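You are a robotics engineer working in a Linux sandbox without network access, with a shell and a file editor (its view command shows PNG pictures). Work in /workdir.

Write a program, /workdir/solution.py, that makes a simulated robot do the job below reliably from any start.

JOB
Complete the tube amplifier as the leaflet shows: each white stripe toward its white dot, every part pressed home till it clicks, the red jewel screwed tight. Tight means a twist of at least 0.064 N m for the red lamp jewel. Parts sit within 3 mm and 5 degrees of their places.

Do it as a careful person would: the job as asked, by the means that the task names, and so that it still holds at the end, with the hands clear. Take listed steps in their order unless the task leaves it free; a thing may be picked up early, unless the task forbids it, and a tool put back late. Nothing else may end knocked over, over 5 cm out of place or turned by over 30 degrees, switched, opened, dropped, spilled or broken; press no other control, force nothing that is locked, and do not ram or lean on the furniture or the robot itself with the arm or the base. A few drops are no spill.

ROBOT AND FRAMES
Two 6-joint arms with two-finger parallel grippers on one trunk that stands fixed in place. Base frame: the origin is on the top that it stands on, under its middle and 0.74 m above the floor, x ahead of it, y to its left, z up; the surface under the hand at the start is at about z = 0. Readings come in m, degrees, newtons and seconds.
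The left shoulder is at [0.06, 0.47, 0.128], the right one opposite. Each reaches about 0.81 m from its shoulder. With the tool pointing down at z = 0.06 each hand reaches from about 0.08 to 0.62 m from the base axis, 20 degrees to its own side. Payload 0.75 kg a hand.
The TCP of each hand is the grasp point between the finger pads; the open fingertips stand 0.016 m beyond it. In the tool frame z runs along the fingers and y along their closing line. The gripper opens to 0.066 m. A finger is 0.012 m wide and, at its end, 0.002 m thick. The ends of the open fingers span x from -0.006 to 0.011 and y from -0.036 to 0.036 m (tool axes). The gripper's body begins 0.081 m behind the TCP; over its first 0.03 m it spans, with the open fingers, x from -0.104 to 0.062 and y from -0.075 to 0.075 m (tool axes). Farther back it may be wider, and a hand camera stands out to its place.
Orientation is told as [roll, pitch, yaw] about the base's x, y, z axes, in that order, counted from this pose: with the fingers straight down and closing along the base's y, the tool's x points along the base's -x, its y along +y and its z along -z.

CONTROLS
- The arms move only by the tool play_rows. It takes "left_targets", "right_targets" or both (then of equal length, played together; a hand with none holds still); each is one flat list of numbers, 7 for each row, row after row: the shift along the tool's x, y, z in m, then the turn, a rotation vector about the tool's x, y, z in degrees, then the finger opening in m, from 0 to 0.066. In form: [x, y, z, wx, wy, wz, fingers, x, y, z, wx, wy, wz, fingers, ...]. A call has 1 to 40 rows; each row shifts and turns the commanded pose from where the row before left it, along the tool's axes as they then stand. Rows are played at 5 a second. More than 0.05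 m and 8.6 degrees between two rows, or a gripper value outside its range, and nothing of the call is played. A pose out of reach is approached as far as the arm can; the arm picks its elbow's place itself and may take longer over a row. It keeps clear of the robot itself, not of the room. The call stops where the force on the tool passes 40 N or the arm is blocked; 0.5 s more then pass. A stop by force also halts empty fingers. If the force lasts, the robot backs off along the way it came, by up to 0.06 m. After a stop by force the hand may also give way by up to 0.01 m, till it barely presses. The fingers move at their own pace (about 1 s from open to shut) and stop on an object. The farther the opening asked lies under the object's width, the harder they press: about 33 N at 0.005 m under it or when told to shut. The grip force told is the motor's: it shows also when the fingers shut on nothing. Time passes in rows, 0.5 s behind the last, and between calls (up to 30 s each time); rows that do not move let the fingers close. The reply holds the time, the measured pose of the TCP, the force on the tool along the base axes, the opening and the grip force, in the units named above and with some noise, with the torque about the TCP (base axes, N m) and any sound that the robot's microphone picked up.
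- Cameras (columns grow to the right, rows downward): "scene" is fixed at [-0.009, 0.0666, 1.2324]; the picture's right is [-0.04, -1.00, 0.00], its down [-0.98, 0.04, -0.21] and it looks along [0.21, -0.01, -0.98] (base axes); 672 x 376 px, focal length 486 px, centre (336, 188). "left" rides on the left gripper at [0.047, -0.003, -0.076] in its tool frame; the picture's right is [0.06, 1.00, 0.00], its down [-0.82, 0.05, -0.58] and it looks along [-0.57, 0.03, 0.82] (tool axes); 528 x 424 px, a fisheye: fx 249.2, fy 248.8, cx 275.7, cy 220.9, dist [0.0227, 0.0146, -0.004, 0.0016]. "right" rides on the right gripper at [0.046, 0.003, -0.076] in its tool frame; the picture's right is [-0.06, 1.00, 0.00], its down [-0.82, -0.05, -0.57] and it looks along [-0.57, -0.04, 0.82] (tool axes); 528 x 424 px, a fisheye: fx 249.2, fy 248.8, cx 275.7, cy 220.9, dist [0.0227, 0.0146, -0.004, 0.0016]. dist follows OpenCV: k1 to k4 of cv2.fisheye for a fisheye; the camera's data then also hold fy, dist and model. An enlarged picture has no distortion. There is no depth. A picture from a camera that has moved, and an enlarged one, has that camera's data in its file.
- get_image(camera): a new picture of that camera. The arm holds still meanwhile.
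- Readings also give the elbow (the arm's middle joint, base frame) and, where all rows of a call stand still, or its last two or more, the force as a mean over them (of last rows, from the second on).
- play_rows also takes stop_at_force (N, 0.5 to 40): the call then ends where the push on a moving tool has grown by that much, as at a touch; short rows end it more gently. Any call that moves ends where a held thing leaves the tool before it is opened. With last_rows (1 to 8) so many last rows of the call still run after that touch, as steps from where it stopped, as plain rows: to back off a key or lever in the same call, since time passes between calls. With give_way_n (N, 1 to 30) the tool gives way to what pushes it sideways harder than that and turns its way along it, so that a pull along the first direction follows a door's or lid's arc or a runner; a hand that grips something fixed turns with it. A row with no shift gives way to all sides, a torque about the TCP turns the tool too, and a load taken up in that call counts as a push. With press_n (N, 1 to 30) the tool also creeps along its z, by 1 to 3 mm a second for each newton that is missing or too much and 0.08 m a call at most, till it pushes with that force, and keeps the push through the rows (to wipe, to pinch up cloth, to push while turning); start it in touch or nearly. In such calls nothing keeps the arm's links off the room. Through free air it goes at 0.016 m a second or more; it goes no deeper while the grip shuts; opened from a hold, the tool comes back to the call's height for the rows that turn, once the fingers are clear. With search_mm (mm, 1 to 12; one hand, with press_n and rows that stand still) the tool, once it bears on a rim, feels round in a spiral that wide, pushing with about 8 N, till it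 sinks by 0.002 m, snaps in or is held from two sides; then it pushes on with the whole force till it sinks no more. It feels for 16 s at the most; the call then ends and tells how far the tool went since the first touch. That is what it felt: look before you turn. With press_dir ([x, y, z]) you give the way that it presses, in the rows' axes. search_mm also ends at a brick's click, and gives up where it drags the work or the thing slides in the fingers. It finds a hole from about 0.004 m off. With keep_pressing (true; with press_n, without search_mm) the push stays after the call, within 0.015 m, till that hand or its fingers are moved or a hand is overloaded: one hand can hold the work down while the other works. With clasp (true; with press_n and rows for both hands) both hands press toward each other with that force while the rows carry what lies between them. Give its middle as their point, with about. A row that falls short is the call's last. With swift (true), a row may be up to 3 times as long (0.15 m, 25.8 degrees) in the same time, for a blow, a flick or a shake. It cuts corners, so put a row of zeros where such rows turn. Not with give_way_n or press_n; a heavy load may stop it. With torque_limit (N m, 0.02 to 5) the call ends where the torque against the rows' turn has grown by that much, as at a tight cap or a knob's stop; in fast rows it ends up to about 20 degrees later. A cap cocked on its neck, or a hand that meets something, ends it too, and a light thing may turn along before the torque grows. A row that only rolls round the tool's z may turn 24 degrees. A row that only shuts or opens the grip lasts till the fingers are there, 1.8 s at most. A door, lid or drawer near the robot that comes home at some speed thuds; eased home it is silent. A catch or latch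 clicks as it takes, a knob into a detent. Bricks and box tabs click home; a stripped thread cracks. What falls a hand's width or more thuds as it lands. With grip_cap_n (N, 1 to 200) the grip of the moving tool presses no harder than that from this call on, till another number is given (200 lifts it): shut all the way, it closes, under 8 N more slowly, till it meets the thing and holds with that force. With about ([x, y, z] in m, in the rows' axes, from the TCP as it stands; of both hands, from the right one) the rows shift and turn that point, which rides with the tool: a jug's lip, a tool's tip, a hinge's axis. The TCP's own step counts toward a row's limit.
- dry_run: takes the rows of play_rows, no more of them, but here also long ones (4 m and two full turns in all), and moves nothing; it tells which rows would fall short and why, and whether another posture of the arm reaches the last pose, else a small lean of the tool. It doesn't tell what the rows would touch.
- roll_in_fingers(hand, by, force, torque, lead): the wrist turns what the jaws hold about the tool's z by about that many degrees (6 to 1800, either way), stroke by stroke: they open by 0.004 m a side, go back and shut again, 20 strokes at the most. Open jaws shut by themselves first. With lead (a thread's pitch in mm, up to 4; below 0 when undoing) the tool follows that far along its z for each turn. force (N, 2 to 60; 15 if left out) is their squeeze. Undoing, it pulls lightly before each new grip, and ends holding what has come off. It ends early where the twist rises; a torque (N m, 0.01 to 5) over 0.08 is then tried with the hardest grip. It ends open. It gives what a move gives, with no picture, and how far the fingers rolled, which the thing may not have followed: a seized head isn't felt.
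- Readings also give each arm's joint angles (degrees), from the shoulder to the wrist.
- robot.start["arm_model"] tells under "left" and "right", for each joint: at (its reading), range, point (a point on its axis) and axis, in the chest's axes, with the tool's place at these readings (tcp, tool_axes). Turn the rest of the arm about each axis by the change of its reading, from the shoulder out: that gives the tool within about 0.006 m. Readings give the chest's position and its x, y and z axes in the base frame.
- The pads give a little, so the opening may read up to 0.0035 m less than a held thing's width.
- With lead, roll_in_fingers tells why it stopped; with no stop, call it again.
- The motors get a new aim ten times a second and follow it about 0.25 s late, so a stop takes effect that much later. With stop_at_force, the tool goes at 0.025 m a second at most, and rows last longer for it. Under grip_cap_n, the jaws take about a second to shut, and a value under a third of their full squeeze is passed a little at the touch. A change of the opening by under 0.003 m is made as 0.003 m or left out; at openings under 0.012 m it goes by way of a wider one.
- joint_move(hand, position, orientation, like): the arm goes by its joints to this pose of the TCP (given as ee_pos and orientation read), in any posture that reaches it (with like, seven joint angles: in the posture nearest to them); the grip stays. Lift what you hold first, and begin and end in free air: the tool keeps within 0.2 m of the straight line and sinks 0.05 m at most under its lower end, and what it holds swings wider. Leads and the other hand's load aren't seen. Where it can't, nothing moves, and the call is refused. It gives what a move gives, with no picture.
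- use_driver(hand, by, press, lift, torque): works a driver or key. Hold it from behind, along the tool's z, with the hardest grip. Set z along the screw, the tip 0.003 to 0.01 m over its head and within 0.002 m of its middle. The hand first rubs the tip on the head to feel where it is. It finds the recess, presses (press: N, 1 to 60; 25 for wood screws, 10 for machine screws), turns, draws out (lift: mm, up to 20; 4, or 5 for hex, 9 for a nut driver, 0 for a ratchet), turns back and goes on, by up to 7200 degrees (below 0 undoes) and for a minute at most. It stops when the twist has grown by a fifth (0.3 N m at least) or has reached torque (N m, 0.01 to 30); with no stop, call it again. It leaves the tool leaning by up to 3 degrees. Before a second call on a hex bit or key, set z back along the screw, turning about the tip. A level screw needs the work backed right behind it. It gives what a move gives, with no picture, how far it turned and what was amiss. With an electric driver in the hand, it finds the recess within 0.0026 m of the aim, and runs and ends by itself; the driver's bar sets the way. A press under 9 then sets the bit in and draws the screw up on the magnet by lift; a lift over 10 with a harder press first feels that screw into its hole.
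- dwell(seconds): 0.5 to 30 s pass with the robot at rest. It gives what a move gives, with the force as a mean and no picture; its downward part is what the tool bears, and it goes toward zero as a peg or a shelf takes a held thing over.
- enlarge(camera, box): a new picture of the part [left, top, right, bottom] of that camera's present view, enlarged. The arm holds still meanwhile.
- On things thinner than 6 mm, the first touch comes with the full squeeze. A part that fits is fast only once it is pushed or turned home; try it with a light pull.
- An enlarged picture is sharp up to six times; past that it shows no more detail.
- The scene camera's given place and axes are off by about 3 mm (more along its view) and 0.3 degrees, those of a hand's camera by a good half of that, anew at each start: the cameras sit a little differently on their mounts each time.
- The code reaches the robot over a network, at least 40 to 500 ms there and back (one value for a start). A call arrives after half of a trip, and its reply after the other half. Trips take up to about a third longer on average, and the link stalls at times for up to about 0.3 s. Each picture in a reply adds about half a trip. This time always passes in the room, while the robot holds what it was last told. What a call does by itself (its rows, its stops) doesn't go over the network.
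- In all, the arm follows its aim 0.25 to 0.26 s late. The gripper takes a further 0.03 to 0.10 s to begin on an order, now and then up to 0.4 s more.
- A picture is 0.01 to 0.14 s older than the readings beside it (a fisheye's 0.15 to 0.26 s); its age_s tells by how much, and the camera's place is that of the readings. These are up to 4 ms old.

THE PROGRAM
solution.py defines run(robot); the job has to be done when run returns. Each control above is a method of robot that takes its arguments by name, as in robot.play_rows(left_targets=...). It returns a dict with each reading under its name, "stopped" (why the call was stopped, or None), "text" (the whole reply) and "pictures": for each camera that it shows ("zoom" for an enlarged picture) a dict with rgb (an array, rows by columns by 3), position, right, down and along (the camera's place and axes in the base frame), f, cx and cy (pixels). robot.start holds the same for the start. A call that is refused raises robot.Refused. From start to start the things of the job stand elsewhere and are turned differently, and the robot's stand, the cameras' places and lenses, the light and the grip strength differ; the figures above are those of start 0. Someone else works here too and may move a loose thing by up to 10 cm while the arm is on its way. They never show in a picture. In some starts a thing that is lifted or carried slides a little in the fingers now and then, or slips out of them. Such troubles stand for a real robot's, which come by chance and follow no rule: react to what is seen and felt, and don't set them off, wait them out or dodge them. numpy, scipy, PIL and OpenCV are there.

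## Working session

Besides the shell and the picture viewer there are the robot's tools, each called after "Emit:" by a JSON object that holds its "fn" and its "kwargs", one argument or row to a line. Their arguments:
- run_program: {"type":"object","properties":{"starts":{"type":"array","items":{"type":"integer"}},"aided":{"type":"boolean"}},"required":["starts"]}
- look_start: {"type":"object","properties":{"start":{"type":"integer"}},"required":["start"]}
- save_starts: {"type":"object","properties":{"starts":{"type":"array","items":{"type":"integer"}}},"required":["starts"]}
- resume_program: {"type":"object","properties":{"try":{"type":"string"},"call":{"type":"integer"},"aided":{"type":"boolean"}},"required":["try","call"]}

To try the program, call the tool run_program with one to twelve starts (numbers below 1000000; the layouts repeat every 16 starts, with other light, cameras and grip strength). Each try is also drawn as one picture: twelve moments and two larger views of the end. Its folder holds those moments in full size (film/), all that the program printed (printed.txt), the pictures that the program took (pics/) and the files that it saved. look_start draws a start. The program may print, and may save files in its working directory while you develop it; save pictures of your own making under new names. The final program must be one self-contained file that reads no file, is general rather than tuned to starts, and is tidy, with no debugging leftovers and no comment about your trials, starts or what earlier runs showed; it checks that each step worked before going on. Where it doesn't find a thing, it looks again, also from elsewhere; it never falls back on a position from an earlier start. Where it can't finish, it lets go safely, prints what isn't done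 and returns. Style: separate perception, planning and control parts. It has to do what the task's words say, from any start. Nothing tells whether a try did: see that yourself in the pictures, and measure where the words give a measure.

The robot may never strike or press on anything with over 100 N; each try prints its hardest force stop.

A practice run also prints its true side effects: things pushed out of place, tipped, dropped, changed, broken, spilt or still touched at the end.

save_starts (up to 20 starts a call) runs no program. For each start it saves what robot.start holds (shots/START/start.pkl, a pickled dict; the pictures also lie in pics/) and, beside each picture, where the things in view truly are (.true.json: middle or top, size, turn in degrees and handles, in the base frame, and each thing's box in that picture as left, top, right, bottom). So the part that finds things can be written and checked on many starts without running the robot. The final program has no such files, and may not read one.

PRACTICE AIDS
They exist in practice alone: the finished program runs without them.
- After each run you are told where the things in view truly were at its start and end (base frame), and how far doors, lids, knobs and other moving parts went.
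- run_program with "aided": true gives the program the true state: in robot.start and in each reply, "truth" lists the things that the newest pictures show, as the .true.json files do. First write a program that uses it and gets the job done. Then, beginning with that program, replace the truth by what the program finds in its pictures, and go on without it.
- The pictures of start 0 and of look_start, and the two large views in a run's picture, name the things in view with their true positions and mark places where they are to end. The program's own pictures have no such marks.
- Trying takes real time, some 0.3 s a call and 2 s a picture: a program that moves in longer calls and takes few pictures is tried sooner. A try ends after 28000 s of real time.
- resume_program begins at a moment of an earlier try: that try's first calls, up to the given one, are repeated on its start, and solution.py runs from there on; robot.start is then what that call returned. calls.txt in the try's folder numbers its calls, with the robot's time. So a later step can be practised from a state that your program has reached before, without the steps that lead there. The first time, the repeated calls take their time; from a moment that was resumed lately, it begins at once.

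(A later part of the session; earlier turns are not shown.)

View /workdir/runs/030_start174/film.png

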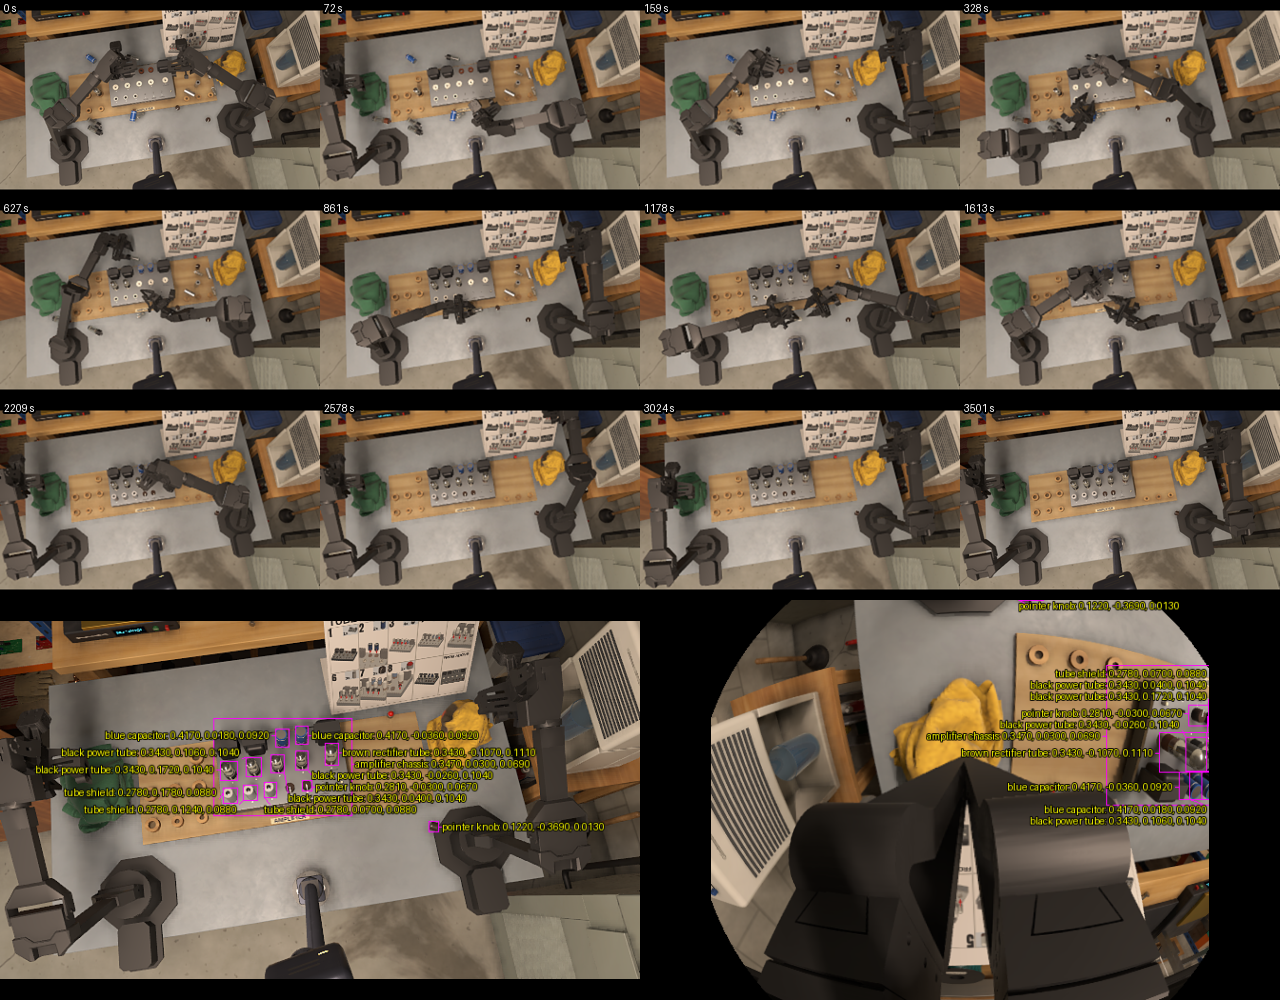

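```bash
cd /workdir; cat src/s3_kinematics.py src/s3b_body.py; cat dev/rv.py
```

```text
# ======================================================================================
# The arms: kinematics and calibration
# ======================================================================================

SIDES = {"left": -1.0, "right": 1.0}
UPPER_ARM = np.array([0.06, 0.0, 0.3])
FOREARM, HAND_LENGTH = 0.3, 0.2
JOINT_LOW = np.array([-120.0, -100, 22, -170, 12, -173])
JOINT_HIGH = np.array([150.0, 69, 176, 170, 124, 173])
PARKED = np.array([0.0, -19, 91, 0, 109, 0])
WIDE_OPEN = 0.066


class Kinematics:
    """One arm's nominal kinematics in the robot's base frame, and its errors.

    The errors are fitted to camera poses that were measured against the chassis. They are:
    six joint offsets, three joint compliances, the shift and the lean of the arm's foot in
    the chassis frame, and the shift and the turn of the camera on its mount.
    """

    SPREAD = np.r_[20.0, [2.5] * 5, 0.05, 0.15, 0.3, 0.3, 0.3, 0.003, [rad(0.4)] * 2,
                   [0.002] * 3, [rad(0.2)] * 3]

    def __init__(self, name, shoulder, mount, chassis_guess):
        self.side, self.shoulder, self.mount = SIDES[name], np.asarray(shoulder, float), mount
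        self.prior = np.zeros(len(self.SPREAD))
        self.prior[9:11] = -np.asarray(chassis_guess)
        self.sightings, self.slide = [], np.eye(4)
        self._set_errors(self.prior.copy())

    def _set_errors(self, errors):
        self.errors = errors
        lean = rot([errors[12], errors[13], 0])
        self.foot = self.slide @ frame(lean, self.shoulder - lean @ self.shoulder + errors[9:12])
        self.mount_error = frame(rot(errors[17:20]), errors[14:17])
        self.true_shoulder = transform(self.foot, self.shoulder)

    def allow_for(self, slide):
        """Take the chassis frame to have changed by this pose."""
        self.slide = slide @ self.slide
        self._set_errors(self.errors)

    def chain(self, joints):
        """The elbow's and the wrist's place and the tool's pose, by the nominal model."""
        q, s = np.moveaxis(rad(joints), -1, 0), self.side
        turn = rot_z(s * q[0]) @ rot_y(q[1])
        elbow = self.shoulder + turn @ UPPER_ARM
        turn = turn @ rot_y(q[2])
        wrist = elbow + FOREARM * turn[..., 2]
        turn = turn @ rot_z(s * q[3]) @ rot_y(q[4]) @ rot_z(s * q[5])
        return elbow, wrist, frame(turn, wrist + HAND_LENGTH * turn[..., 2])

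    def forward(self, joints):
        return self.chain(joints)[2]

    def backward(self, pose):
        """Joint angles for a nominal tool pose, elbow up. Out of reach, the arm is stretched."""
        x, y, z = np.moveaxis(place(pose) - HAND_LENGTH * pointing(pose) - self.shoulder, -1, 0)
        heading, out = np.arctan2(y, x), np.hypot(x, y)
        upper, crank = length(UPPER_ARM), np.arctan2(UPPER_ARM[0], UPPER_ARM[2])
        cosine = np.clip((out ** 2 + z ** 2 - upper ** 2 - FOREARM ** 2) / (2 * upper * FOREARM), -1, 1)
        bend = np.arccos(cosine)
        rise = np.arctan2(out, z) - np.arctan2(FOREARM * np.sin(bend), upper + FOREARM * cosine)
        rest = np.swapaxes(rot_z(heading) @ rot_y(rise + bend), -1, -2) @ axes(pose)
        return np.degrees(np.stack([self.side * heading, rise - crank, bend + crank,
                                    self.side * np.arctan2(rest[..., 1, 2], rest[..., 0, 2]),
                                    np.arccos(np.clip(rest[..., 2, 2], -1, 1)),
                                    self.side * np.arctan2(rest[..., 2, 1], -rest[..., 2, 0])], -1))

    @staticmethod
    def gravity_torques(joints):
        """What the arm's own weight puts on each joint, in N m."""
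        _, lift, elbow, roll, pitch, _ = np.moveaxis(rad(joints), -1, 0)
        fore, hand = lift + elbow, 0.71
        on_pitch = hand * (np.sin(fore) * np.cos(roll) * np.cos(pitch) + np.cos(fore) * np.sin(pitch))
        on_roll = -hand * np.sin(fore) * np.sin(roll) * np.sin(pitch)
        on_elbow = 5.6 * np.sin(fore) + hand * (np.sin(fore) * np.cos(pitch)
                                                + np.cos(fore) * np.cos(roll) * np.sin(pitch))
        on_lift = on_elbow + 29.4 * (UPPER_ARM[0] * np.cos(lift) + UPPER_ARM[2] * np.sin(lift))
        return np.stack([0 * lift, on_lift, on_elbow, on_roll, on_pitch, 0 * lift], -1)

    def joint_errors(self, joints):
        give = np.zeros(6)
        give[[1, 2, 4]] = self.errors[6:9]
        return self.errors[:6] + give * self.gravity_torques(joints)

    def true_chain(self, joints):
        """Like chain, but where the links truly are in the chassis frame."""
        elbow, wrist, tool = self.chain(joints + self.joint_errors(joints))
        return transform(self.foot, elbow), transform(self.foot, wrist), self.foot @ tool

    def true_pose(self, joints):
        return self.true_chain(joints)[2]

    def correction(self, joints):
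        """What turns a pose that was read at these joint angles into the true one."""
        return self.true_pose(joints) @ inverse(self.forward(joints))

    def joints_for(self, pose):
        """The joint readings at which the tool truly has this pose."""
        true = self.backward(inverse(self.foot) @ pose)
        return true - self.joint_errors(true - self.errors[:6])

    def room(self, joints):
        """How many degrees the nearest joint is from a limit or a singular posture."""
        worst = np.inf
        for angles in (joints, joints + self.errors[:6]):
            worst = np.minimum(worst, np.minimum(angles - JOINT_LOW, JOINT_HIGH - angles).min(-1))
        return worst

    def camera_pose(self, joints, read_pose):
        return self.correction(joints) @ read_pose @ self.mount_error

    def camera_in_tool(self):
        return self.mount @ self.mount_error

    def learn(self, joints, read_pose, seen_pose, weights):
        """Add one measured camera pose and fit the errors anew. Returns its misfit."""
        self.sightings.append((joints, read_pose, seen_pose, weights))

        def misfits(errors):
            self._set_errors(errors)
            gaps = []
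            for q, read, seen, weight in self.sightings:
                gap = self.camera_pose(q, read) @ inverse(seen)
                gaps.append(weight @ np.r_[rot_vector(gap[:3, :3]), transform(gap, DECK_MIDDLE) - DECK_MIDDLE])
            return np.concatenate(gaps + [(errors - self.prior) / self.SPREAD])

        fit = least_squares(misfits, self.errors, x_scale=self.SPREAD, max_nfev=12, ftol=1e-4)
        return np.linalg.norm(misfits(fit.x)[:-len(self.SPREAD)][-6:])


# ======================================================================================
# The arms: their shape
# ======================================================================================

PAD = np.array([0.003, 0.0, 0.0])
FINGER_TIP, UPPER_ARM_RADIUS, FOREARM_RADIUS = 0.016, 0.06, 0.04
# Cuts through a finger: z in the tool frame, least and greatest x, thickness.
FINGER_CUTS = np.array([[16, -3, 9, 2], [-20, -12, 14, 14], [-60, -27, 27, 26], [-81, -30, 30, 28]]) * MM
# Boxes of the hand in the tool frame: rail, camera, motor and wrist.
HAND_BOXES = np.array([[(-36, 36), (-75, 75), (-125, -81)], [(30, 63), (-16, 16), (-105, -70)],
                       [(-125, -35), (-28, 28), (-160, -82)], [(-40, 40), (-40, 40), (-240, -125)]]) * MM


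@cache
def hand_solids(opening):
    """The two fingers and the boxes of the hand, in the tool frame."""
    fingers = [Solid([(x, side * (opening / 2 + out), z) for z, low, high, thickness in FINGER_CUTS
                      for x in (low, high) for out in (0, thickness)]) for side in (1, -1)]
    return fingers + [Solid.box(*box) for box in HAND_BOXES]


def box_balls(box, radius):
    """Balls along the edges and over the faces of a box, as rows of centre and radius."""
    lines = [np.linspace(low + radius, high - radius, int((high - low) / (2.2 * radius)) + 1) for low, high in box]
    centres = grid(*lines)
    outer = np.any((centres == centres.min(0)) | (centres == centres.max(0)), 1)
    return np.c_[centres[outer], np.full(outer.sum(), 1.2 * radius)]


@cache
def hand_balls(opening):
    """Balls that fill the hand, in the tool frame."""
    balls = [box_balls(box, radius) for box, radius in zip(HAND_BOXES, (0.011, 0.011, 0.014, 0.02))]
    for z in np.array([15, 10, 4, -3, -11, -20, -30, -42, -56, -70]) * MM:
        low, high, thickness = (np.interp(-z, -FINGER_CUTS[:, 0], FINGER_CUTS[:, k]) for k in (1, 2, 3))
        radius = thickness / 2
        balls += [[(x, side * (opening / 2 + radius), z, radius) for side in (1, -1)
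                   for x in np.linspace(low + radius, high - radius, 3)]]
    return np.concatenate(balls)


def part_balls(kind, pose):
    """Balls that fill a part at the given pose."""
    heights = np.linspace(0.4 * kind.radius, kind.height - 0.4 * kind.radius, int(kind.height / 0.012) + 1)
    return np.c_[transform(pose, heights[:, None] * UP), np.full(len(heights), kind.radius)]


def rod(start, end, radius):
    body = Solid.turned_on_lathe([(-radius / 2, radius), (length(end - start) + radius / 2, radius)], sides=8)
    return body.moved(frame(axes_from(end - start, X_AXIS), start))


def arm_solids(kin, joints, opening):
    elbow, wrist, tool = kin.true_chain(joints)
    return ([solid.moved(tool) for solid in hand_solids(opening)]
            + [rod(kin.true_shoulder, elbow, UPPER_ARM_RADIUS), rod(elbow, wrist, FOREARM_RADIUS)])


def stand_solids(kins):
    """The arms' feet, with the room that the robot keeps round them, and the post between them."""
    profile = [(0, 0.113), (0.055, 0.125), (0.095, 0.124), (0.17, 0.078)]
    feet = [Solid.turned_on_lathe(profile, kin.true_shoulder[:2], sides=20) for kin in kins]
    middle = np.mean([kin.true_shoulder[:2] for kin in kins], 0) - [kins[0].shoulder[0], 0]
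    return feet + [Solid.turned_on_lathe(profile, middle, sides=12)
                   for profile in ([(0, 0.06), (0.13, 0.05)], [(0, 0.04), (1.0, 0.04)])]


def gap_to_solids(centres, radii, solids, enough=0.03):
    """For each stack of balls: its least distance from the solids, counted up to `enough`."""
    points, radii = centres.reshape(-1, 3), np.broadcast_to(radii, centres.shape[:-1]).ravel()
    order = np.argsort(points[:, 2] - radii)
    points, radii, gaps = points[order], radii[order], np.full(len(points), enough)
    low, high = points.T - (radii + enough), points.T + (radii + enough)
    lowest, highest = low.min(1), high.max(1)
    for solid in solids:
        if np.all(solid.low < highest) and np.all(solid.high > lowest):
            count = np.searchsorted(low[2], solid.high[2])
            near = np.flatnonzero((high[1, :count] > solid.low[1]) & (low[1, :count] < solid.high[1])
                                  & (high[0, :count] > solid.low[0]) & (low[0, :count] < solid.high[0])
                                  & (high[2, :count] > solid.low[2]))
            gaps[near] = np.minimum(gaps[near], solid.distance(points[near]) - radii[near])
    gaps[order] = gaps.copy()
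    return gaps.reshape(centres.shape[:-1]).min(-1)


def gap_to_link(centres, radii, start, end, radius):
    along, offsets = (end - start)[:, None], centres - start[:, None]
    nearest = np.clip(dot(offsets, along) / dot(along, along), 0, 1)[..., None] * along
    return (length(offsets - nearest) - radii - radius).min(-1)


def arm_gaps(kin, joints, balls, solids):
    """For each row of joint angles: how near the arm, with these balls as its hand, comes to the
    solids or to itself."""
    elbow, wrist, tool = kin.true_chain(joints)
    shoulder = np.broadcast_to(kin.true_shoulder, elbow.shape)
    hand, outer = transform(tool, balls[:, :3]), (balls[:, 3] > 0.008) & (balls[:, 3] < 0.02)
    links = [shoulder + (elbow - shoulder) * share for share in (0.7, 1.0)]
    links += [elbow + (wrist - elbow) * share for share in (0.2, 0.4, 0.6, 0.8)]
    radii = np.r_[balls[:, 3], [UPPER_ARM_RADIUS] * 2, [FOREARM_RADIUS] * 4]
    return np.min([gap_to_solids(np.concatenate([hand, np.stack(links, 1)], 1), radii, solids),
                   gap_to_link(hand[:, outer], balls[outer, 3], elbow, links[-1], FOREARM_RADIUS - 0.022),
                   gap_to_link(hand[:, outer], balls[outer, 3], shoulder, elbow, UPPER_ARM_RADIUS - 0.022)], 0)


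from data import *
from PIL import Image
import os,re
class R:
    Refused=Exception; start=None
def first_state(run):
    return min(int(os.path.basename(f)[:-4]) for f in glob.glob(f'/workdir/runs/{run}/st/*.pkl'))
def pic(run,n,name):
    d=json.load(open(f'/workdir/runs/{run}/pics/{n:03d}_{name}.json')); d['rgb']=np.array(Image.open(f'/workdir/runs/{run}/pics/{n:03d}_{name}.png').convert('RGB')); return d
def view_of(arm,p):
    rp=picture_pose(p); q=arm.kin.backward(rp@inverse(arm.kin.mount))
    return View(p,arm.kin.camera_pose(q,rp))
def run_survey(run):
    n0=first_state(run); cell=load_state(R(),f'/workdir/runs/{run}/st/{n0}.pkl')
    names={int(m[1]):m[2] for f in os.listdir(f'/workdir/runs/{run}/pics') if (m:=re.match(r'(\d+)_(\w+)\.png',f))}
    Z=[];F=[]; order=sorted(names); count=int(re.search(r'LISTED cpu \d+ views (\d+)',open(f'/workdir/runs/{run}/log.txt').read())[1])
    for i,n in enumerate(order):
        if len(Z)<count and names[n]=='zoom':
            k=i
            while names[order[k]]=='zoom': k+=1
            arm=cell.arms[names[order[k]]=='right']; Z.append(view_of(arm,pic(run,n,'zoom')))
            if k==i+1: F.append((view_of(arm,pic(run,order[k],arm.name)),view_of(arm,pic(run,order[k+1],arm.name))))
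    return cell,Z,F
RUNS=[os.path.basename(r) for r in sorted(glob.glob('/workdir/runs/02[4-9]_start*')+glob.glob('/workdir/runs/03*_start*')) if glob.glob(r+'/st/*.pkl') and os.path.exists(r+'/pics/007_left.png') or glob.glob(r+'/st/2[5-9]?.pkl')]
```

```bash
cd /workdir; cat src/s5b_search.py; cat dev/data.py; cat dev/h5.py; sed -n 1,200p dev/devtools.py | head -170
```

```text
# ======================================================================================
# Perception: finding the loose parts
# ======================================================================================

CELL, LAYER, SHEET_HEIGHT = 2 * MM, 4 * MM, 0.02
TABLE_AREA = np.array([[-0.345, -0.68], [0.3, 0.68]])
LEVELS = [(0.0, TABLE_AREA), (BOARD_TOP, BOARD_AREA + [[-0.02], [0.02]]), (DECK, DECK_AREA)]
FOUND_SCORE, SURE_SCORE, CLEAR_STRIPE = 0.33, 0.52, 0.3


@dataclass(eq=False)
class Part:
    """A part with its pose. It comes free when raised by `lift`. Its x axis points to the stripe or,
    till that is seen, to the likeliest side for it; `unseen` rates each side."""
    kind: Kind
    pose: np.ndarray
    score: float = 1.0
    lift: float = 0.02
    stripe_seen: bool = False
    unseen: np.ndarray = field(default_factory=lambda: np.ones(len(ROLLS)))

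    @property
    def middle(self):
        return transform(self.pose, self.kind.middle)

    @property
    def roll_known(self):
        """Whether the stripe was seen, or so much else that little room is left for it."""
        return bool(self.stripe_seen or np.mean(self.unseen > 0.4 * self.unseen.max()) < 0.3)

    def axis(self):
        return transform(self.pose, np.linspace(0.1, 0.9, 9)[:, None] * UP * self.kind.height)

    def solids(self):
        return [solid.moved(self.pose) for solid in self.kind.solids]

    def roll_to(self, pose):
        """Roll the part's frame about its axis till its x points as near as can be like the pose's."""
        x, y, _ = axes(pose)[:, 0] @ axes(self.pose)
        self.pose = self.pose @ frame(rot_z(np.arctan2(y, x)))
        self.unseen = np.roll(self.unseen, -round(np.arctan2(y, x) / ROLLS[1]))

    def note_stripe(self, views):
        """Look for the stripe in the views, and note which sides they show."""
        if self.kind.stripe is None or not views:
            return
        rolls, clarities, seens = map(np.array, zip(*(find_stripe(self.kind, self.pose, view) for view in views)))
        clear, seen = clarities > CLEAR_STRIPE, seens.max(0)
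        self.unseen = self.unseen * (1 - 0.8 * np.clip(2 * seen - 0.6, 0, 1))
        self.stripe_seen = clear.any() or (self.stripe_seen and seen[0] < 0.6)
        if clear.any():
            squareness = seens[np.arange(len(views)), np.round(rolls / ROLLS[1]).astype(int) % len(ROLLS)]
            self.roll_to(self.pose @ frame(rot_z(rolls[np.argmax(clear * clarities * squareness)])))
        elif not self.stripe_seen:
            likeliest = np.argmax(ndimage.gaussian_filter1d(self.unseen, len(ROLLS) / 16, mode="wrap"))
            self.roll_to(self.pose @ frame(rot_z(ROLLS[likeliest])))

    def count_in(self, parts):
        """How many of the parts are of this one's kind and at its place."""
        return sum(other.kind is self.kind and length(other.middle - self.middle) < 0.012 for other in parts)

    def can_rest(self):
        """Whether the part could be at rest so: not sunk into the table, and not on a round head."""
        lowest = min(solid.low[2] for solid in self.solids())
        on_head = pointing(self.pose)[2] < -0.8 and self.kind not in (CAPACITOR, SHIELD, KNOB)
        return lowest > ground_height(self.middle) - BOARD_TOP - 2 * MM and not on_head

    def runs_into(self, solids):
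        """Whether much of the part's axis lies in the solids."""
        axis = self.axis()
        return bool(solids) and np.mean(np.min([solid.distance(axis) for solid in solids], 0) < 2 * MM) > 0.4


def cell_places(low, shape, height):
    return grid(np.arange(shape[0]), np.arange(shape[1]), [0]).reshape(*shape, 3) * CELL + [*low, height]


def edges_laid_flat(view):
    """A view's edges on a level sheet: the eye, the sheet's first corner and the sheet."""
    corners = view.on_level(grid((0, view.size[0]), (0, view.size[1])), SHEET_HEIGHT)[:, :2]
    corners = np.clip(corners, view.eye[:2] - 1.3 * view.eye[2], view.eye[:2] + 1.3 * view.eye[2])
    places = cell_places(corners.min(0), (np.ptp(corners, axis=0) / CELL).astype(int) + 2, SHEET_HEIGHT)
    pixels = view.project(places)
    pixel_size = length(view.on_level(view.size / 2, SHEET_HEIGHT) - view.eye) / view.focal[0]
    soft = cv2.GaussianBlur(view.edges.astype(np.float32) - 128, (0, 0), 1.1 * MM / pixel_size)
    edge = sample(soft, pixels) @ [1, 1j] / 127
    along = np.sqrt(edge)
    (xu, xv), (yu, yv) = (np.moveaxis(np.gradient(pixels, axis=k), -1, 0) for k in (0, 1))
    flat = (yv * along.real - yu * along.imag) + 1j * (xu * along.imag - xv * along.real)
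    flat = flat ** 2 * np.abs(edge) / (np.abs(flat) ** 2 + 1e-12)
    raised = places.reshape(-1, 3) + UP * within(DECK_AREA, places).reshape(-1, 1) * DECK
    shown = ~hidden(view.blinds, raised, view.eye).reshape(places.shape[:2]) & view.shows(pixels)
    weight = shown * unit(view.eye - places)[..., 2] ** 4
    return view.eye, corners.min(0), np.dstack([flat.real * weight, flat.imag * weight, weight]).astype(np.float32)


class EdgeMap:
    """The edges of several views on level layers over a ground; where the views agree, they add up."""

    BORDER = 32

    def __init__(self, sheets, ground, area):
        self.sheets, self.ground, self.low = sheets, ground, area[0]
        self.shape = tuple(np.ceil((area[1] - area[0]) / CELL).astype(int))
        self.layer = lru_cache(12)(self._layer)

    def _layer(self, index):
        height, low = self.ground + index * LAYER, self.low - self.BORDER * CELL
        total = np.zeros((*np.add(self.shape, 2 * self.BORDER), 3), np.float32)
        for eye, corner, sheet in self.sheets:
            scale = (eye[2] - height) / (eye[2] - SHEET_HEIGHT)
            first = (eye[:2] + (corner - eye[:2]) * scale - low) / CELL
            a = np.clip(first, 0, total.shape[:2]).astype(int)
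            b = np.clip(first + np.multiply(sheet.shape[:2], scale), 0, total.shape[:2]).astype(int)
            if np.all(b > a):
                move = np.array([[scale, 0, first[1] - a[1]], [0, scale, first[0] - a[0]]])
                total[a[0]:b[0], a[1]:b[1]] += cv2.warpAffine(sheet, move, tuple((b - a)[::-1].tolist()))
        return [total[..., k] / (total[..., 2] + 0.3) for k in (0, 1)]

    def match(self, kind, pose):
        """How well the part's edges fit at every cell, for a pose given over the origin."""
        points, directions = part_edges(kind, pose, np.array([0.01, 0.0, 1.0]), 4 * MM)
        twice = 2 * np.arctan2(directions[:, 1], directions[:, 0])
        cells = np.round(points / [CELL, CELL, LAYER]).astype(int) + [self.BORDER, self.BORDER, 0]
        total = np.zeros(self.shape, np.float32)
        for k in np.argsort(cells[:, 2]):
            i, j, index = cells[k]
            for image, share in zip(self.layer(index), (np.cos(twice[k]), np.sin(twice[k]))):
                cv2.scaleAdd(image[i:i + self.shape[0], j:j + self.shape[1]], share / len(points), total, total)
        return total

    def guesses(self, kind, poses):
        """The poses at which the part fits better than anywhere nearby, as (fit, pose)."""
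        best, which = np.full(self.shape, -1, np.float32), np.zeros(self.shape, int)
        for index, pose in enumerate(poses):
            fit = self.match(kind, pose)
            which[fit > best] = index
            best = np.maximum(best, fit)
        peaks = np.argwhere((best == cv2.dilate(best, np.ones((7, 7)))) & (best > 0.05))
        return [(best[i, j], shifted(poses[which[i, j]], [*(self.low + np.array([i, j]) * CELL), self.ground]))
                for i, j in peaks]


def resting_poses(kind):
    """The ways a part can rest over the origin: lying, and standing on either end."""
    headings = np.linspace(0, 2 * np.pi, 16 if kind.short else 40, endpoint=False)
    lying = axes_from(level_directions(headings), UP)
    return [frame(lying, UP * kind.radius - lying @ kind.middle), [np.eye(4), end_for_end(kind, np.eye(4))]]


def come_to_rest(part, views):
    """The part's pose at the very height of the flat ground, if it seems to stand or lie on that."""
    kind, axis = part.kind, pointing(part.pose)
    grounds = ground_height(np.concatenate([solid.corners for solid in part.solids()]))
    standing = abs(axis[2]) > 0.98 and kind.stands
    if np.ptp(grounds) > 0 or not (standing or abs(axis[2]) < 0.12):
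        return part.pose
    rotation = axes_from(axis * ([0, 0, 1] if standing else [1, 1, 0]), axes(part.pose)[:, 0])
    height = grounds[0] + (kind.height / 2 if standing else kind.radius - 0.3 * MM)
    if abs(height - part.middle[2]) > 4 * MM:
        return part.pose
    resting = frame(rotation, [*part.middle[:2], height] - rotation @ kind.middle)
    return fit_part(kind, resting, views, 3 * MM, np.diag([0.003, 0.003, 0.1, 0.004, 0.004, 0.00005]) ** 2)


def views_of(point, views, count=4):
    """The views that show a point best."""
    usable = [v for v in views if v.shows(v.project(point), 25) and not hidden(v.blinds, point[None], v.eye)[0]]
    return sorted(usable, key=lambda view: length(view.eye - point) / view.focal[0])[:count]


def rough_guesses(views, kinds, area):
    """For each kind, lists of likely poses (lying, standing) within the area, the best first."""
    sheets = [edges_laid_flat(view) for view in views]
    guesses = {kind: [[], []] for kind in kinds}
    for ground, extent in LEVELS:
        window = np.stack([np.maximum(extent[0], area[0]), np.minimum(extent[1], area[1])])
        if np.all(window[1] - window[0] > CELL):
            edges = EdgeMap(sheets, ground, window)
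            for posture in (0, 1):
                for kind in kinds:
                    if kind.short or not (posture and ground == DECK):
                        guesses[kind][posture] += edges.guesses(kind, resting_poses(kind)[posture])
            edges.layer.cache_clear()
    return {kind: [[pose for _, pose in sorted(group, key=lambda guess: -guess[0])] for group in groups]
            for kind, groups in guesses.items()}


def best_parts(parts, wanted, least_score, doubted):
    """The best-scored parts that do not run into each other, up to wanted[kind] of each kind."""
    chosen = []
    for part in sorted(parts, key=lambda part: -part.score * 0.7 ** part.count_in(doubted)):
        if (part.score > least_score and sum(other.kind is part.kind for other in chosen) < wanted[part.kind]
                and not any(part.runs_into(other.solids()) or other.runs_into(part.solids()) for other in chosen)):
            chosen.append(part)
    return chosen


def find_parts(views, wanted, known, area=TABLE_AREA, doubted=()):
    """Up to wanted[kind] parts of each kind that lie in the area and outside the known solids. What
    matches a doubted sighting comes last."""
    guesses, fitted = rough_guesses(views, wanted, area), []
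    for kind in sorted(wanted, key=lambda kind: -kind.height):
        taken = known + [solid for part in best_parts(fitted, wanted, SURE_SCORE, doubted) for solid in part.solids()]
        for group, patience in zip(guesses[kind], (12, 16) if kind.short else (36 if kind is SMALL_TUBE else 16, 8)):
            for pose in group[:200]:
                guess, ends = Part(kind, pose), [pose, end_for_end(kind, pose)]
                seen_in = [] if guess.runs_into(taken) else views_of(guess.middle, views)
                if seen_in and max(tint_score(kind, end, seen_in, rough=True) for end in ends) > 0.33:
                    score, pose = best_fit(kind, ends, seen_in, 5 * MM)
                    part = Part(kind, pose, score * (1 if len(seen_in) > 1 else 0.8))
                    if part.can_rest() and not part.runs_into(known):
                        fitted.append(part)
                    patience -= 1
                if not patience:
                    break
    return best_parts(fitted, wanted, FOUND_SCORE, doubted)


import sys,json,glob; sys.path.insert(0,'/workdir/dev')
from lib import *
from util import *
def survey(s):
    D=pickle.load(open(f'/workdir/data/survey{s}.pkl','rb'))
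    return [vload(z) for d in D for z in d[3]],[(vload(d[1]),vload(d[2])) for d in D]
def truth(s):
    T={}
    for f in glob.glob(f'/workdir/shots/{s%16}/pics/*.true.json'):
        for x in json.load(open(f))['things']: T[(x['name'],tuple(x['centre']))]=x
    C=np.array([x for x in T.values() if 'chassis' in x['name']][0]['centre'])*[1,1,0]
    return [(x['name'],np.array(x['centre'])-C,x['yaw'],x['tilt']) for x in T.values() if 'chassis' not in x['name']],C
def mosaic(Z,z=0.012,res=0.001,X=(0.32,-0.36),Y=(0.75,-0.75)):
    xs=np.arange(X[0],X[1],-res); ys=np.arange(Y[0],Y[1],-res)
    P=np.stack([*np.meshgrid(xs,ys,indexing='ij'),np.full((len(xs),len(ys)),z)],-1)
    out=np.zeros((len(xs),len(ys),3),np.uint8); best=np.full(out.shape[:2],9.); n=np.zeros(out.shape[:2],int)
    for v in Z:
        px=v.project(P); ok=v.shows(px); d=length((P-v.eye)[...,:2]); n+=ok; ok&=d<best
        out[ok]=sample(v.rgb,px[ok]); best[ok]=d[ok]
    return out,n
KN={'small tube':SMALL_TUBE,'blue capacitor':CAPACITOR,'black power tube':POWER_TUBE,'brown rectifier tube':RECTIFIER,'tube shield':SHIELD,'pointer knob':KNOB,'jewel':JEWEL}
def posed(k,c,axis): R=axes_from(axis,UP if abs(axis[2])<.9 else X_AXIS); return frame(R,c-R@k.middle)
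def overlay(v,k,pose,half=None,n=396,pts=None):
    c=transform(pose,k.middle); half=half or max(k.height,2*k.radius)*0.6
    A=axes_from(c-v.eye,v.pose[:3,0]); im=centred(v,c,half,n)
    P=part_edges(k,pose,v.eye)[0] if pts is None else pts; P=P[~hidden(v.blinds,P,v.eye,.0005)]
    l=(P-v.eye)@A; uv=(l[:,:2]/l[:,2:]*length(c-v.eye)+half)/2/half*n-.5
    for u in uv: cv2.circle(im,(int(u[0]*16),int(u[1]*16)),10,(0,255,0),-1,cv2.LINE_AA,4)
    return im
_run=run
CFG=eval(open('/workdir/dev/cfg.txt').read())
class Enough(BaseException): pass
def run(robot):
    robot=instrument(robot); c=CFG.get(start_no(),{})
    pr=Assembler.prepare; fails=[0]
    def prepare(self,seat,attempt):
        fails[0]+=attempt>1
        if fails[0]>c.get('fails',CFG.get('fails',8)) or attempt>c.get('att',CFG.get('att',5)): log('ENOUGH'); raise Enough()
        return pr(self,seat,attempt)
    Assembler.prepare=prepare
    try:
        if 'state' in c or 'seats' in c:
            cell=load_state(robot,'/workdir/runs/'+c['state']) if 'state' in c else cached_cell(robot)
            A=Assembler(cell,Observer(cell)); A.done={SEATS[i] for i in DONE}
            if 'seats' in c: A.done|={s for i,s in enumerate(SEATS) if i not in c['seats']}
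            try: A.assemble()
            except Failed as e: print(e)
            A.clear_hands()
        else: _run(robot)
    except Enough: pass
    log('END t',now(),'calls',NCALL[0],'cpu',time.process_time(),'rss',__import__('resource').getrusage(0).ru_maxrss//1024)
import pickle, time, os, sys
np.set_printoptions(precision=4, suppress=True, linewidth=200)
def wrap(angle): return (angle + np.pi) % (2 * np.pi) - np.pi
def dump(name, obj):
    pickle.dump(obj, open(name + '.pkl', 'wb'))
def vstate(v):
    return {k:x for k,x in v.__dict__.items() if k not in ("edges","blinds")}
def vload(d):
    v = View.__new__(View); v.blinds=list(CHASSIS); v.__dict__.update(d); return v
def start_no(): return int(os.getcwd().split('start')[-1].split('_')[0])
def dtruth(robot,r=None):
    t=(r or robot.start)['truth']; C=np.array([x for x in robot.start['truth'] if 'chassis' in x['name']][0]['centre'])*[1,1,0]
    return [(x['name'],np.array(x['centre'])-C,x['yaw'],x['tilt']) for x in t]
def cube(p,r): return np.asarray(p)+r*np.r_[np.eye(3),-np.eye(3)]
def centred(v,p,half,n=396,xhint=None,ticks=0.01):
    A=axes_from(p-v.eye,v.pose[:3,0] if xhint is None else xhint); g=(np.arange(n)+.5)/n*2*half-half
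    im=sample(v.rgb,v.project(p+g[None,:,None]*A[:,0]+g[:,None,None]*A[:,1])).copy()
    for t in np.arange(-int(half/ticks),int(half/ticks)+1)*ticks:
        k=int((t+half)/2/half*n)
        if 0<=k<n: im[:6 if abs(t)>1e-9 else 12,k]=(255,255,0); im[k,:6 if abs(t)>1e-9 else 12]=(255,255,0)
    return im
def show(tag,a,r=None):
    r=r or a.reading
    extra=[l for l in r['text'].split('\n') if not l.startswith(('left_','right_','chest','t:','left joints','right joints'))]
    print(tag,'t',r['t'],'p',a.pose()[:3,3]*1000,'F',a.value('force'),'Tq',a.value('ft_torque'),'gap',a.value('finger_gap'),a.value('finger_force'),r['stopped'],extra)
KK={k.name:k for k in KIT}
DONE=[]; LOG=None; SHOTS=[]; NCALL=[0]; CELL_=[None]
def log(*a):
    global LOG
    if LOG is None: LOG=open('log.txt','a')
    print(*a,file=LOG,flush=True)
def now(): return CELL_[0].arms[0].readings['t'] if CELL_[0] else 0
def mm(x): return '['+' '.join('%.1f'%(v*1e3) for v in x)+']'
def deg(x): return '['+' '.join('%.1f'%v for v in np.degrees(x))+']'
def doverlay(v,k,pose,n=300,text=''):
    c=transform(pose,k.middle); half=max(k.height*0.62,2*k.radius*0.9)
    A=axes_from(c-v.eye,v.pose[:3,0]); im=centred(v,c,half,n)
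    P=part_edges(k,pose,v.eye,3*MM)[0]; P=P[~hidden(v.blinds,P,v.eye,.0005)]
    for Q,col in ((P,(0,255,0)),)+(((transform(pose,k.stripe[:,::-1]@np.array([[1,0,0],[0,0,1.]])),(255,0,255)),) if k.stripe is not None else ()):
        l=(Q-v.eye)@A; uv=(l[:,:2]/l[:,2:]*length(c-v.eye)+half)/2/half*n-.5
        for u in uv: cv2.circle(im,(int(u[0]*16),int(u[1]*16)),9 if col[0]==0 else 28,col,-1,cv2.LINE_AA,4)
    cv2.putText(im,text,(8,n-6),0,0.42,(255,255,0),1,cv2.LINE_AA)
    return im
def instrument(robot):
    """Wrap the classes with logging."""
    class Counted:
        Refused=robot.Refused; start=robot.start
        def __getattr__(s,name):
            def f(**k):
                NCALL[0]+=1
                return getattr(robot,name)(**k)
            return f
    call=Arm.call
    def logged_call(self,control,**k):
        try: return call(self,control,**k)
        finally:
            r=self.readings; extra=[l for l in r['text'].split('\n') if not l.startswith(('left_','right_','chest','t:','left joints','right joints','truth'))]
            n=len(k.get(self.name+'_targets',[]))//7
            log('    #%d t%.1f %s %s%s p%s F%s T%s gap %.1f/%.0f %s'%(NCALL[0],r['t'],self.name[0],control[:4],n or '',mm(place(self.pose())),self.value('force'),self.value('ft_torque'),self.value('finger_gap')*1e3,self.value('finger_force'),' | '.join(extra)[:420]))
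    Arm.call=logged_call
    views=[]
    cu=Observer.close_up
    def close_up(self,arm,part,*a):
        v=cu(self,arm,part,*a); views.append(v); return v
    Observer.close_up=close_up
    def watch(name,get):
        o=getattr(Observer,name)
        def g(self,*a,**k):
            views.clear(); part=get(*a); before=(a[0].carried() if name=='measure_held' else part).pose.copy(); r='EXC'; c=time.process_time()
            try:
                r=o(self,*a,**k); return r
            finally:
                sc=[shape_score(part.kind,part.pose,[v]) for v in views]
                st=[find_stripe(part.kind,part.pose,v) for v in views] if part.kind.stripe is not None else []
                t=' grip %s axis %s'%(mm(transform(a[0].grip,part.kind.middle)),deg(pointing(a[0].grip)[:2])) if name=='measure_held' else ' at %s axis %s roll %.1f'%(mm(place(part.pose)),deg(pointing(part.pose)[:2]),np.degrees(wrap(np.arctan2(part.pose[1,0],part.pose[0,0])-np.pi)))
                log('  %s@%d %s r=%s score %s moved %s turn %s%s known %d stripes %s cpu %.1f'%(name,NCALL[0],part.kind.name,'ok' if isinstance(r,np.ndarray) else str(r)[:5],np.round(sc,2),mm(part.middle-transform(before,part.kind.middle)),deg(rot_vector(axes(part.pose)@axes(before).T)),t,part.roll_known+part.stripe_seen*1,['%.0f:%.2f'%(np.degrees(wrap(s[0])),s[1]) for s in st],time.process_time()-c))
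                os.makedirs('ov',exist_ok=True)
                if views:
                    cv2.imwrite('ov/%04d.jpg'%NCALL[0],np.hstack([doverlay(v,part.kind,part.pose,text='%d %s %.2f'%(NCALL[0],name[-4:],s)) for v,s in zip(views,sc)])[...,::-1])
                    dump('ov/%04d'%NCALL[0],dict(kind=part.kind.name,before=before,after=part.pose,name=name,tool=a[0].pose() if name!='measure_at_rest' else None,views=[(dict(vstate(v),rgb=cv2.imencode('.png',v.rgb)[1]),[(s.corners,s.planes) for s in v.blinds]) for v in views]))
        setattr(Observer,name,g)
    watch('confirm',lambda arm,part:part); watch('measure_held',lambda arm,*a:arm.held); watch('measure_at_rest',lambda part,arms:part)
    def trace(cls,name,fmt=lambda *a:''):
        o=getattr(cls,name); static=isinstance(cls.__dict__[name],staticmethod)
        def g(*a,**k):
            name in ('fill','insert') or log('%s@%d t%.0f %s'%(name.upper(),NCALL[0],now(),fmt(*(a if static else a[1:]))))
            try: return o(*a,**k)
            except Exception as e:
                if not getattr(e,'logged',0): log('!! %s@%d %s: %s'%(name,NCALL[0],type(e).__name__,e)); e.logged=1
                raise
        setattr(cls,name,staticmethod(g) if static else g)
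    trace(Assembler,'fill'); trace(Assembler,'insert')
    trace(Assembler,'close_on',lambda arm,part,pose:'%s tilt %.0f at %s q%s'%(arm.name,np.degrees(grasp_tilt(inverse(part.pose)@pose)),mm(place(pose)),arm.kin.joints_for(pose).round()))
    trace(Assembler,'hand_over',lambda g,t:'cost %.1f'%g.cost)
    for n in ('take','put_down','line_up','press','screw_tight','regrasp_for','press_on_top','lift','unseat','check','clear_hands'): trace(Assembler,n)
    trace(Assembler,'feel_in',lambda arm,seat,*a:'tilt %.1f q%s'%(np.degrees(grasp_tilt(arm.grip)),arm.joints().round()))
    trace(Assembler,'stroke',lambda arm,seat,poses,o:'%s n%d tilt %.0f'%(arm.name,len(poses),np.degrees(np.arccos(-poses[0][2,2]))))
    trace(Observer,'calibrate'); trace(Observer,'first_survey')
    ln=Arm.lean; HOME=[np.eye(4)]
    def lean(self,force,*a):
        r=ln(self,force,*a); log('  LEAN %.1f'%force,mm(place(self.pose())-place(HOME[0])),deg(rot_vector(axes(self.pose())@axes(HOME[0]).T)),self.value('force'),self.value('ft_torque'),dict(self.heard)); return r
    Arm.lean=lean
    sk=Arm.sink
    def sink(self,pose):
        HOME[0]=pose; e=self.foot_error(pose); n=NCALL[0]; sk(self,pose)
        log('  SINK from',mm(e),'to',mm(self.foot_error(pose)),'tcp',mm(place(self.pose())-place(pose)),'calls',NCALL[0]-n,self.value('force'),dict(self.heard))
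    Arm.sink=sink
    po=Arm.poise
    def poise(self,pose,tries):
        n=NCALL[0]; po(self,pose,tries); log('  POISE tries',(NCALL[0]-n)//2,mm(self.foot_error(pose)))
    Arm.poise=poise
    af=Kinematics.allow_for
    def allow_for(self,slide): log('  SLIDE',mm(place(slide)),deg(rot_vector(axes(slide)))); af(self,slide)
    Kinematics.allow_for=allow_for
    trace(Observer,'follow_chassis')
    lp=Observer.list_parts
    def list_parts(self,views,area):
        c=time.process_time(); lp(self,views,area); log('LISTED cpu %.0f views %d'%(time.process_time()-c,len(views)),'; '.join('%s %.2f %s'%(p.kind.name.split()[-1][:4]+p.kind.name[0],p.score,mm(p.middle)) for p in self.scene.loose if within(area,p.middle)))
    Observer.list_parts=list_parts
    ci=Cell.__init__
    def cell_init(self,r): ci(self,r); CELL_[0]=self
    Cell.__init__=cell_init
    fl=Assembler.prepare
    def fill(self,seat,attempt):
        os.makedirs('st',exist_ok=True); DONE[:]=[SEATS.index(s) for s in self.done]; save_state(self.cell,'st/%d'%NCALL[0])
        log('FILL@%d t%.0f %d %s attempt %d'%(NCALL[0],now(),SEATS.index(seat),seat.name,attempt)); return fl(self,seat,attempt)
    Assembler.prepare=fill
    trace(Observer,'survey',lambda *a:str(a))
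    return Counted()
def mkpart(d): return Part(**{k.replace('roll_known','stripe_seen'):v for k,v in dict(d,kind=KK[d['kind']]).items() if k!='misses'})
def save_state(cell,name):
    P=lambda p:None if p is None else dict(p.__dict__,kind=p.kind.name)
    dump(name,dict(arms={a.name:dict(kin=(a.kin.errors,a.kin.mount,a.kin.shoulder),slide=a.kin.slide,held=P(a.held),lens=vstate(a.lens),**{k:getattr(a,k) for k in ('trim','opening','grip','command','adrift')}) for a in cell.arms},
        readings={k:v for k,v in cell.arms[0].readings.items() if k not in ('pictures','truth')},
        obstacles=[(s.corners,s.planes) for s in cell.scene.obstacles],loose=[P(p) for p in cell.scene.loose],seated={SEATS.index(s):P(p) for s,p in cell.scene.seated.items()},ncall=NCALL[0],done=list(DONE)))
def load_state(robot,name):
    D=pickle.load(open(name,'rb')); P=lambda d:None if d is None else mkpart(d)
    first=pickle.load(open('/workdir/shots/0/start.pkl','rb'))
    robot.start=dict(D['readings'],pictures=first['pictures']); cell=Cell(robot); NCALL[0]=D['ncall']
    for a in cell.arms:
        d=dict(D['arms'][a.name]); e,a.kin.mount,a.kin.shoulder=d.pop('kin'); a.kin.slide=d.pop('slide',np.eye(4)); a.kin._set_errors(e); a.held=P(d.pop('held')); a.lens=vload(d.pop('lens')); a.__dict__.update(d)
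    cell.scene.fixed+=stand_solids([a.kin for a in cell.arms]); cell.scene.obstacles=[Solid(*s) for s in D['obstacles']]
    cell.scene.loose=[P(p) for p in D['loose']]; cell.scene.seated={SEATS[i]:P(p) for i,p in dict(D['seated']).items()}
    CELL_[0]=cell; DONE[:]=D.get('done',list(dict(D['seated'])))
    return cell
def cached_cell(robot):
    s=start_no(); cell=CELL_[0]=Cell(robot)
    cal=pickle.load(open(f'/workdir/dev/kin/{s}.pkl','rb'))
    for a in cell.arms:
        e,a.kin.sightings,a.kin.mount=cal[a.name]; a.kin._set_errors(e)
    cell.scene.fixed+=stand_solids([a.kin for a in cell.arms])
    O,L=pickle.load(open(f'/workdir/data/scene{s}.pkl','rb'))
    cell.scene.obstacles=[Solid(*o) for o in O]; cell.scene.loose=[mkpart(d) for d in L]
    for a in cell.arms: cell.park(a)
    return cell
```

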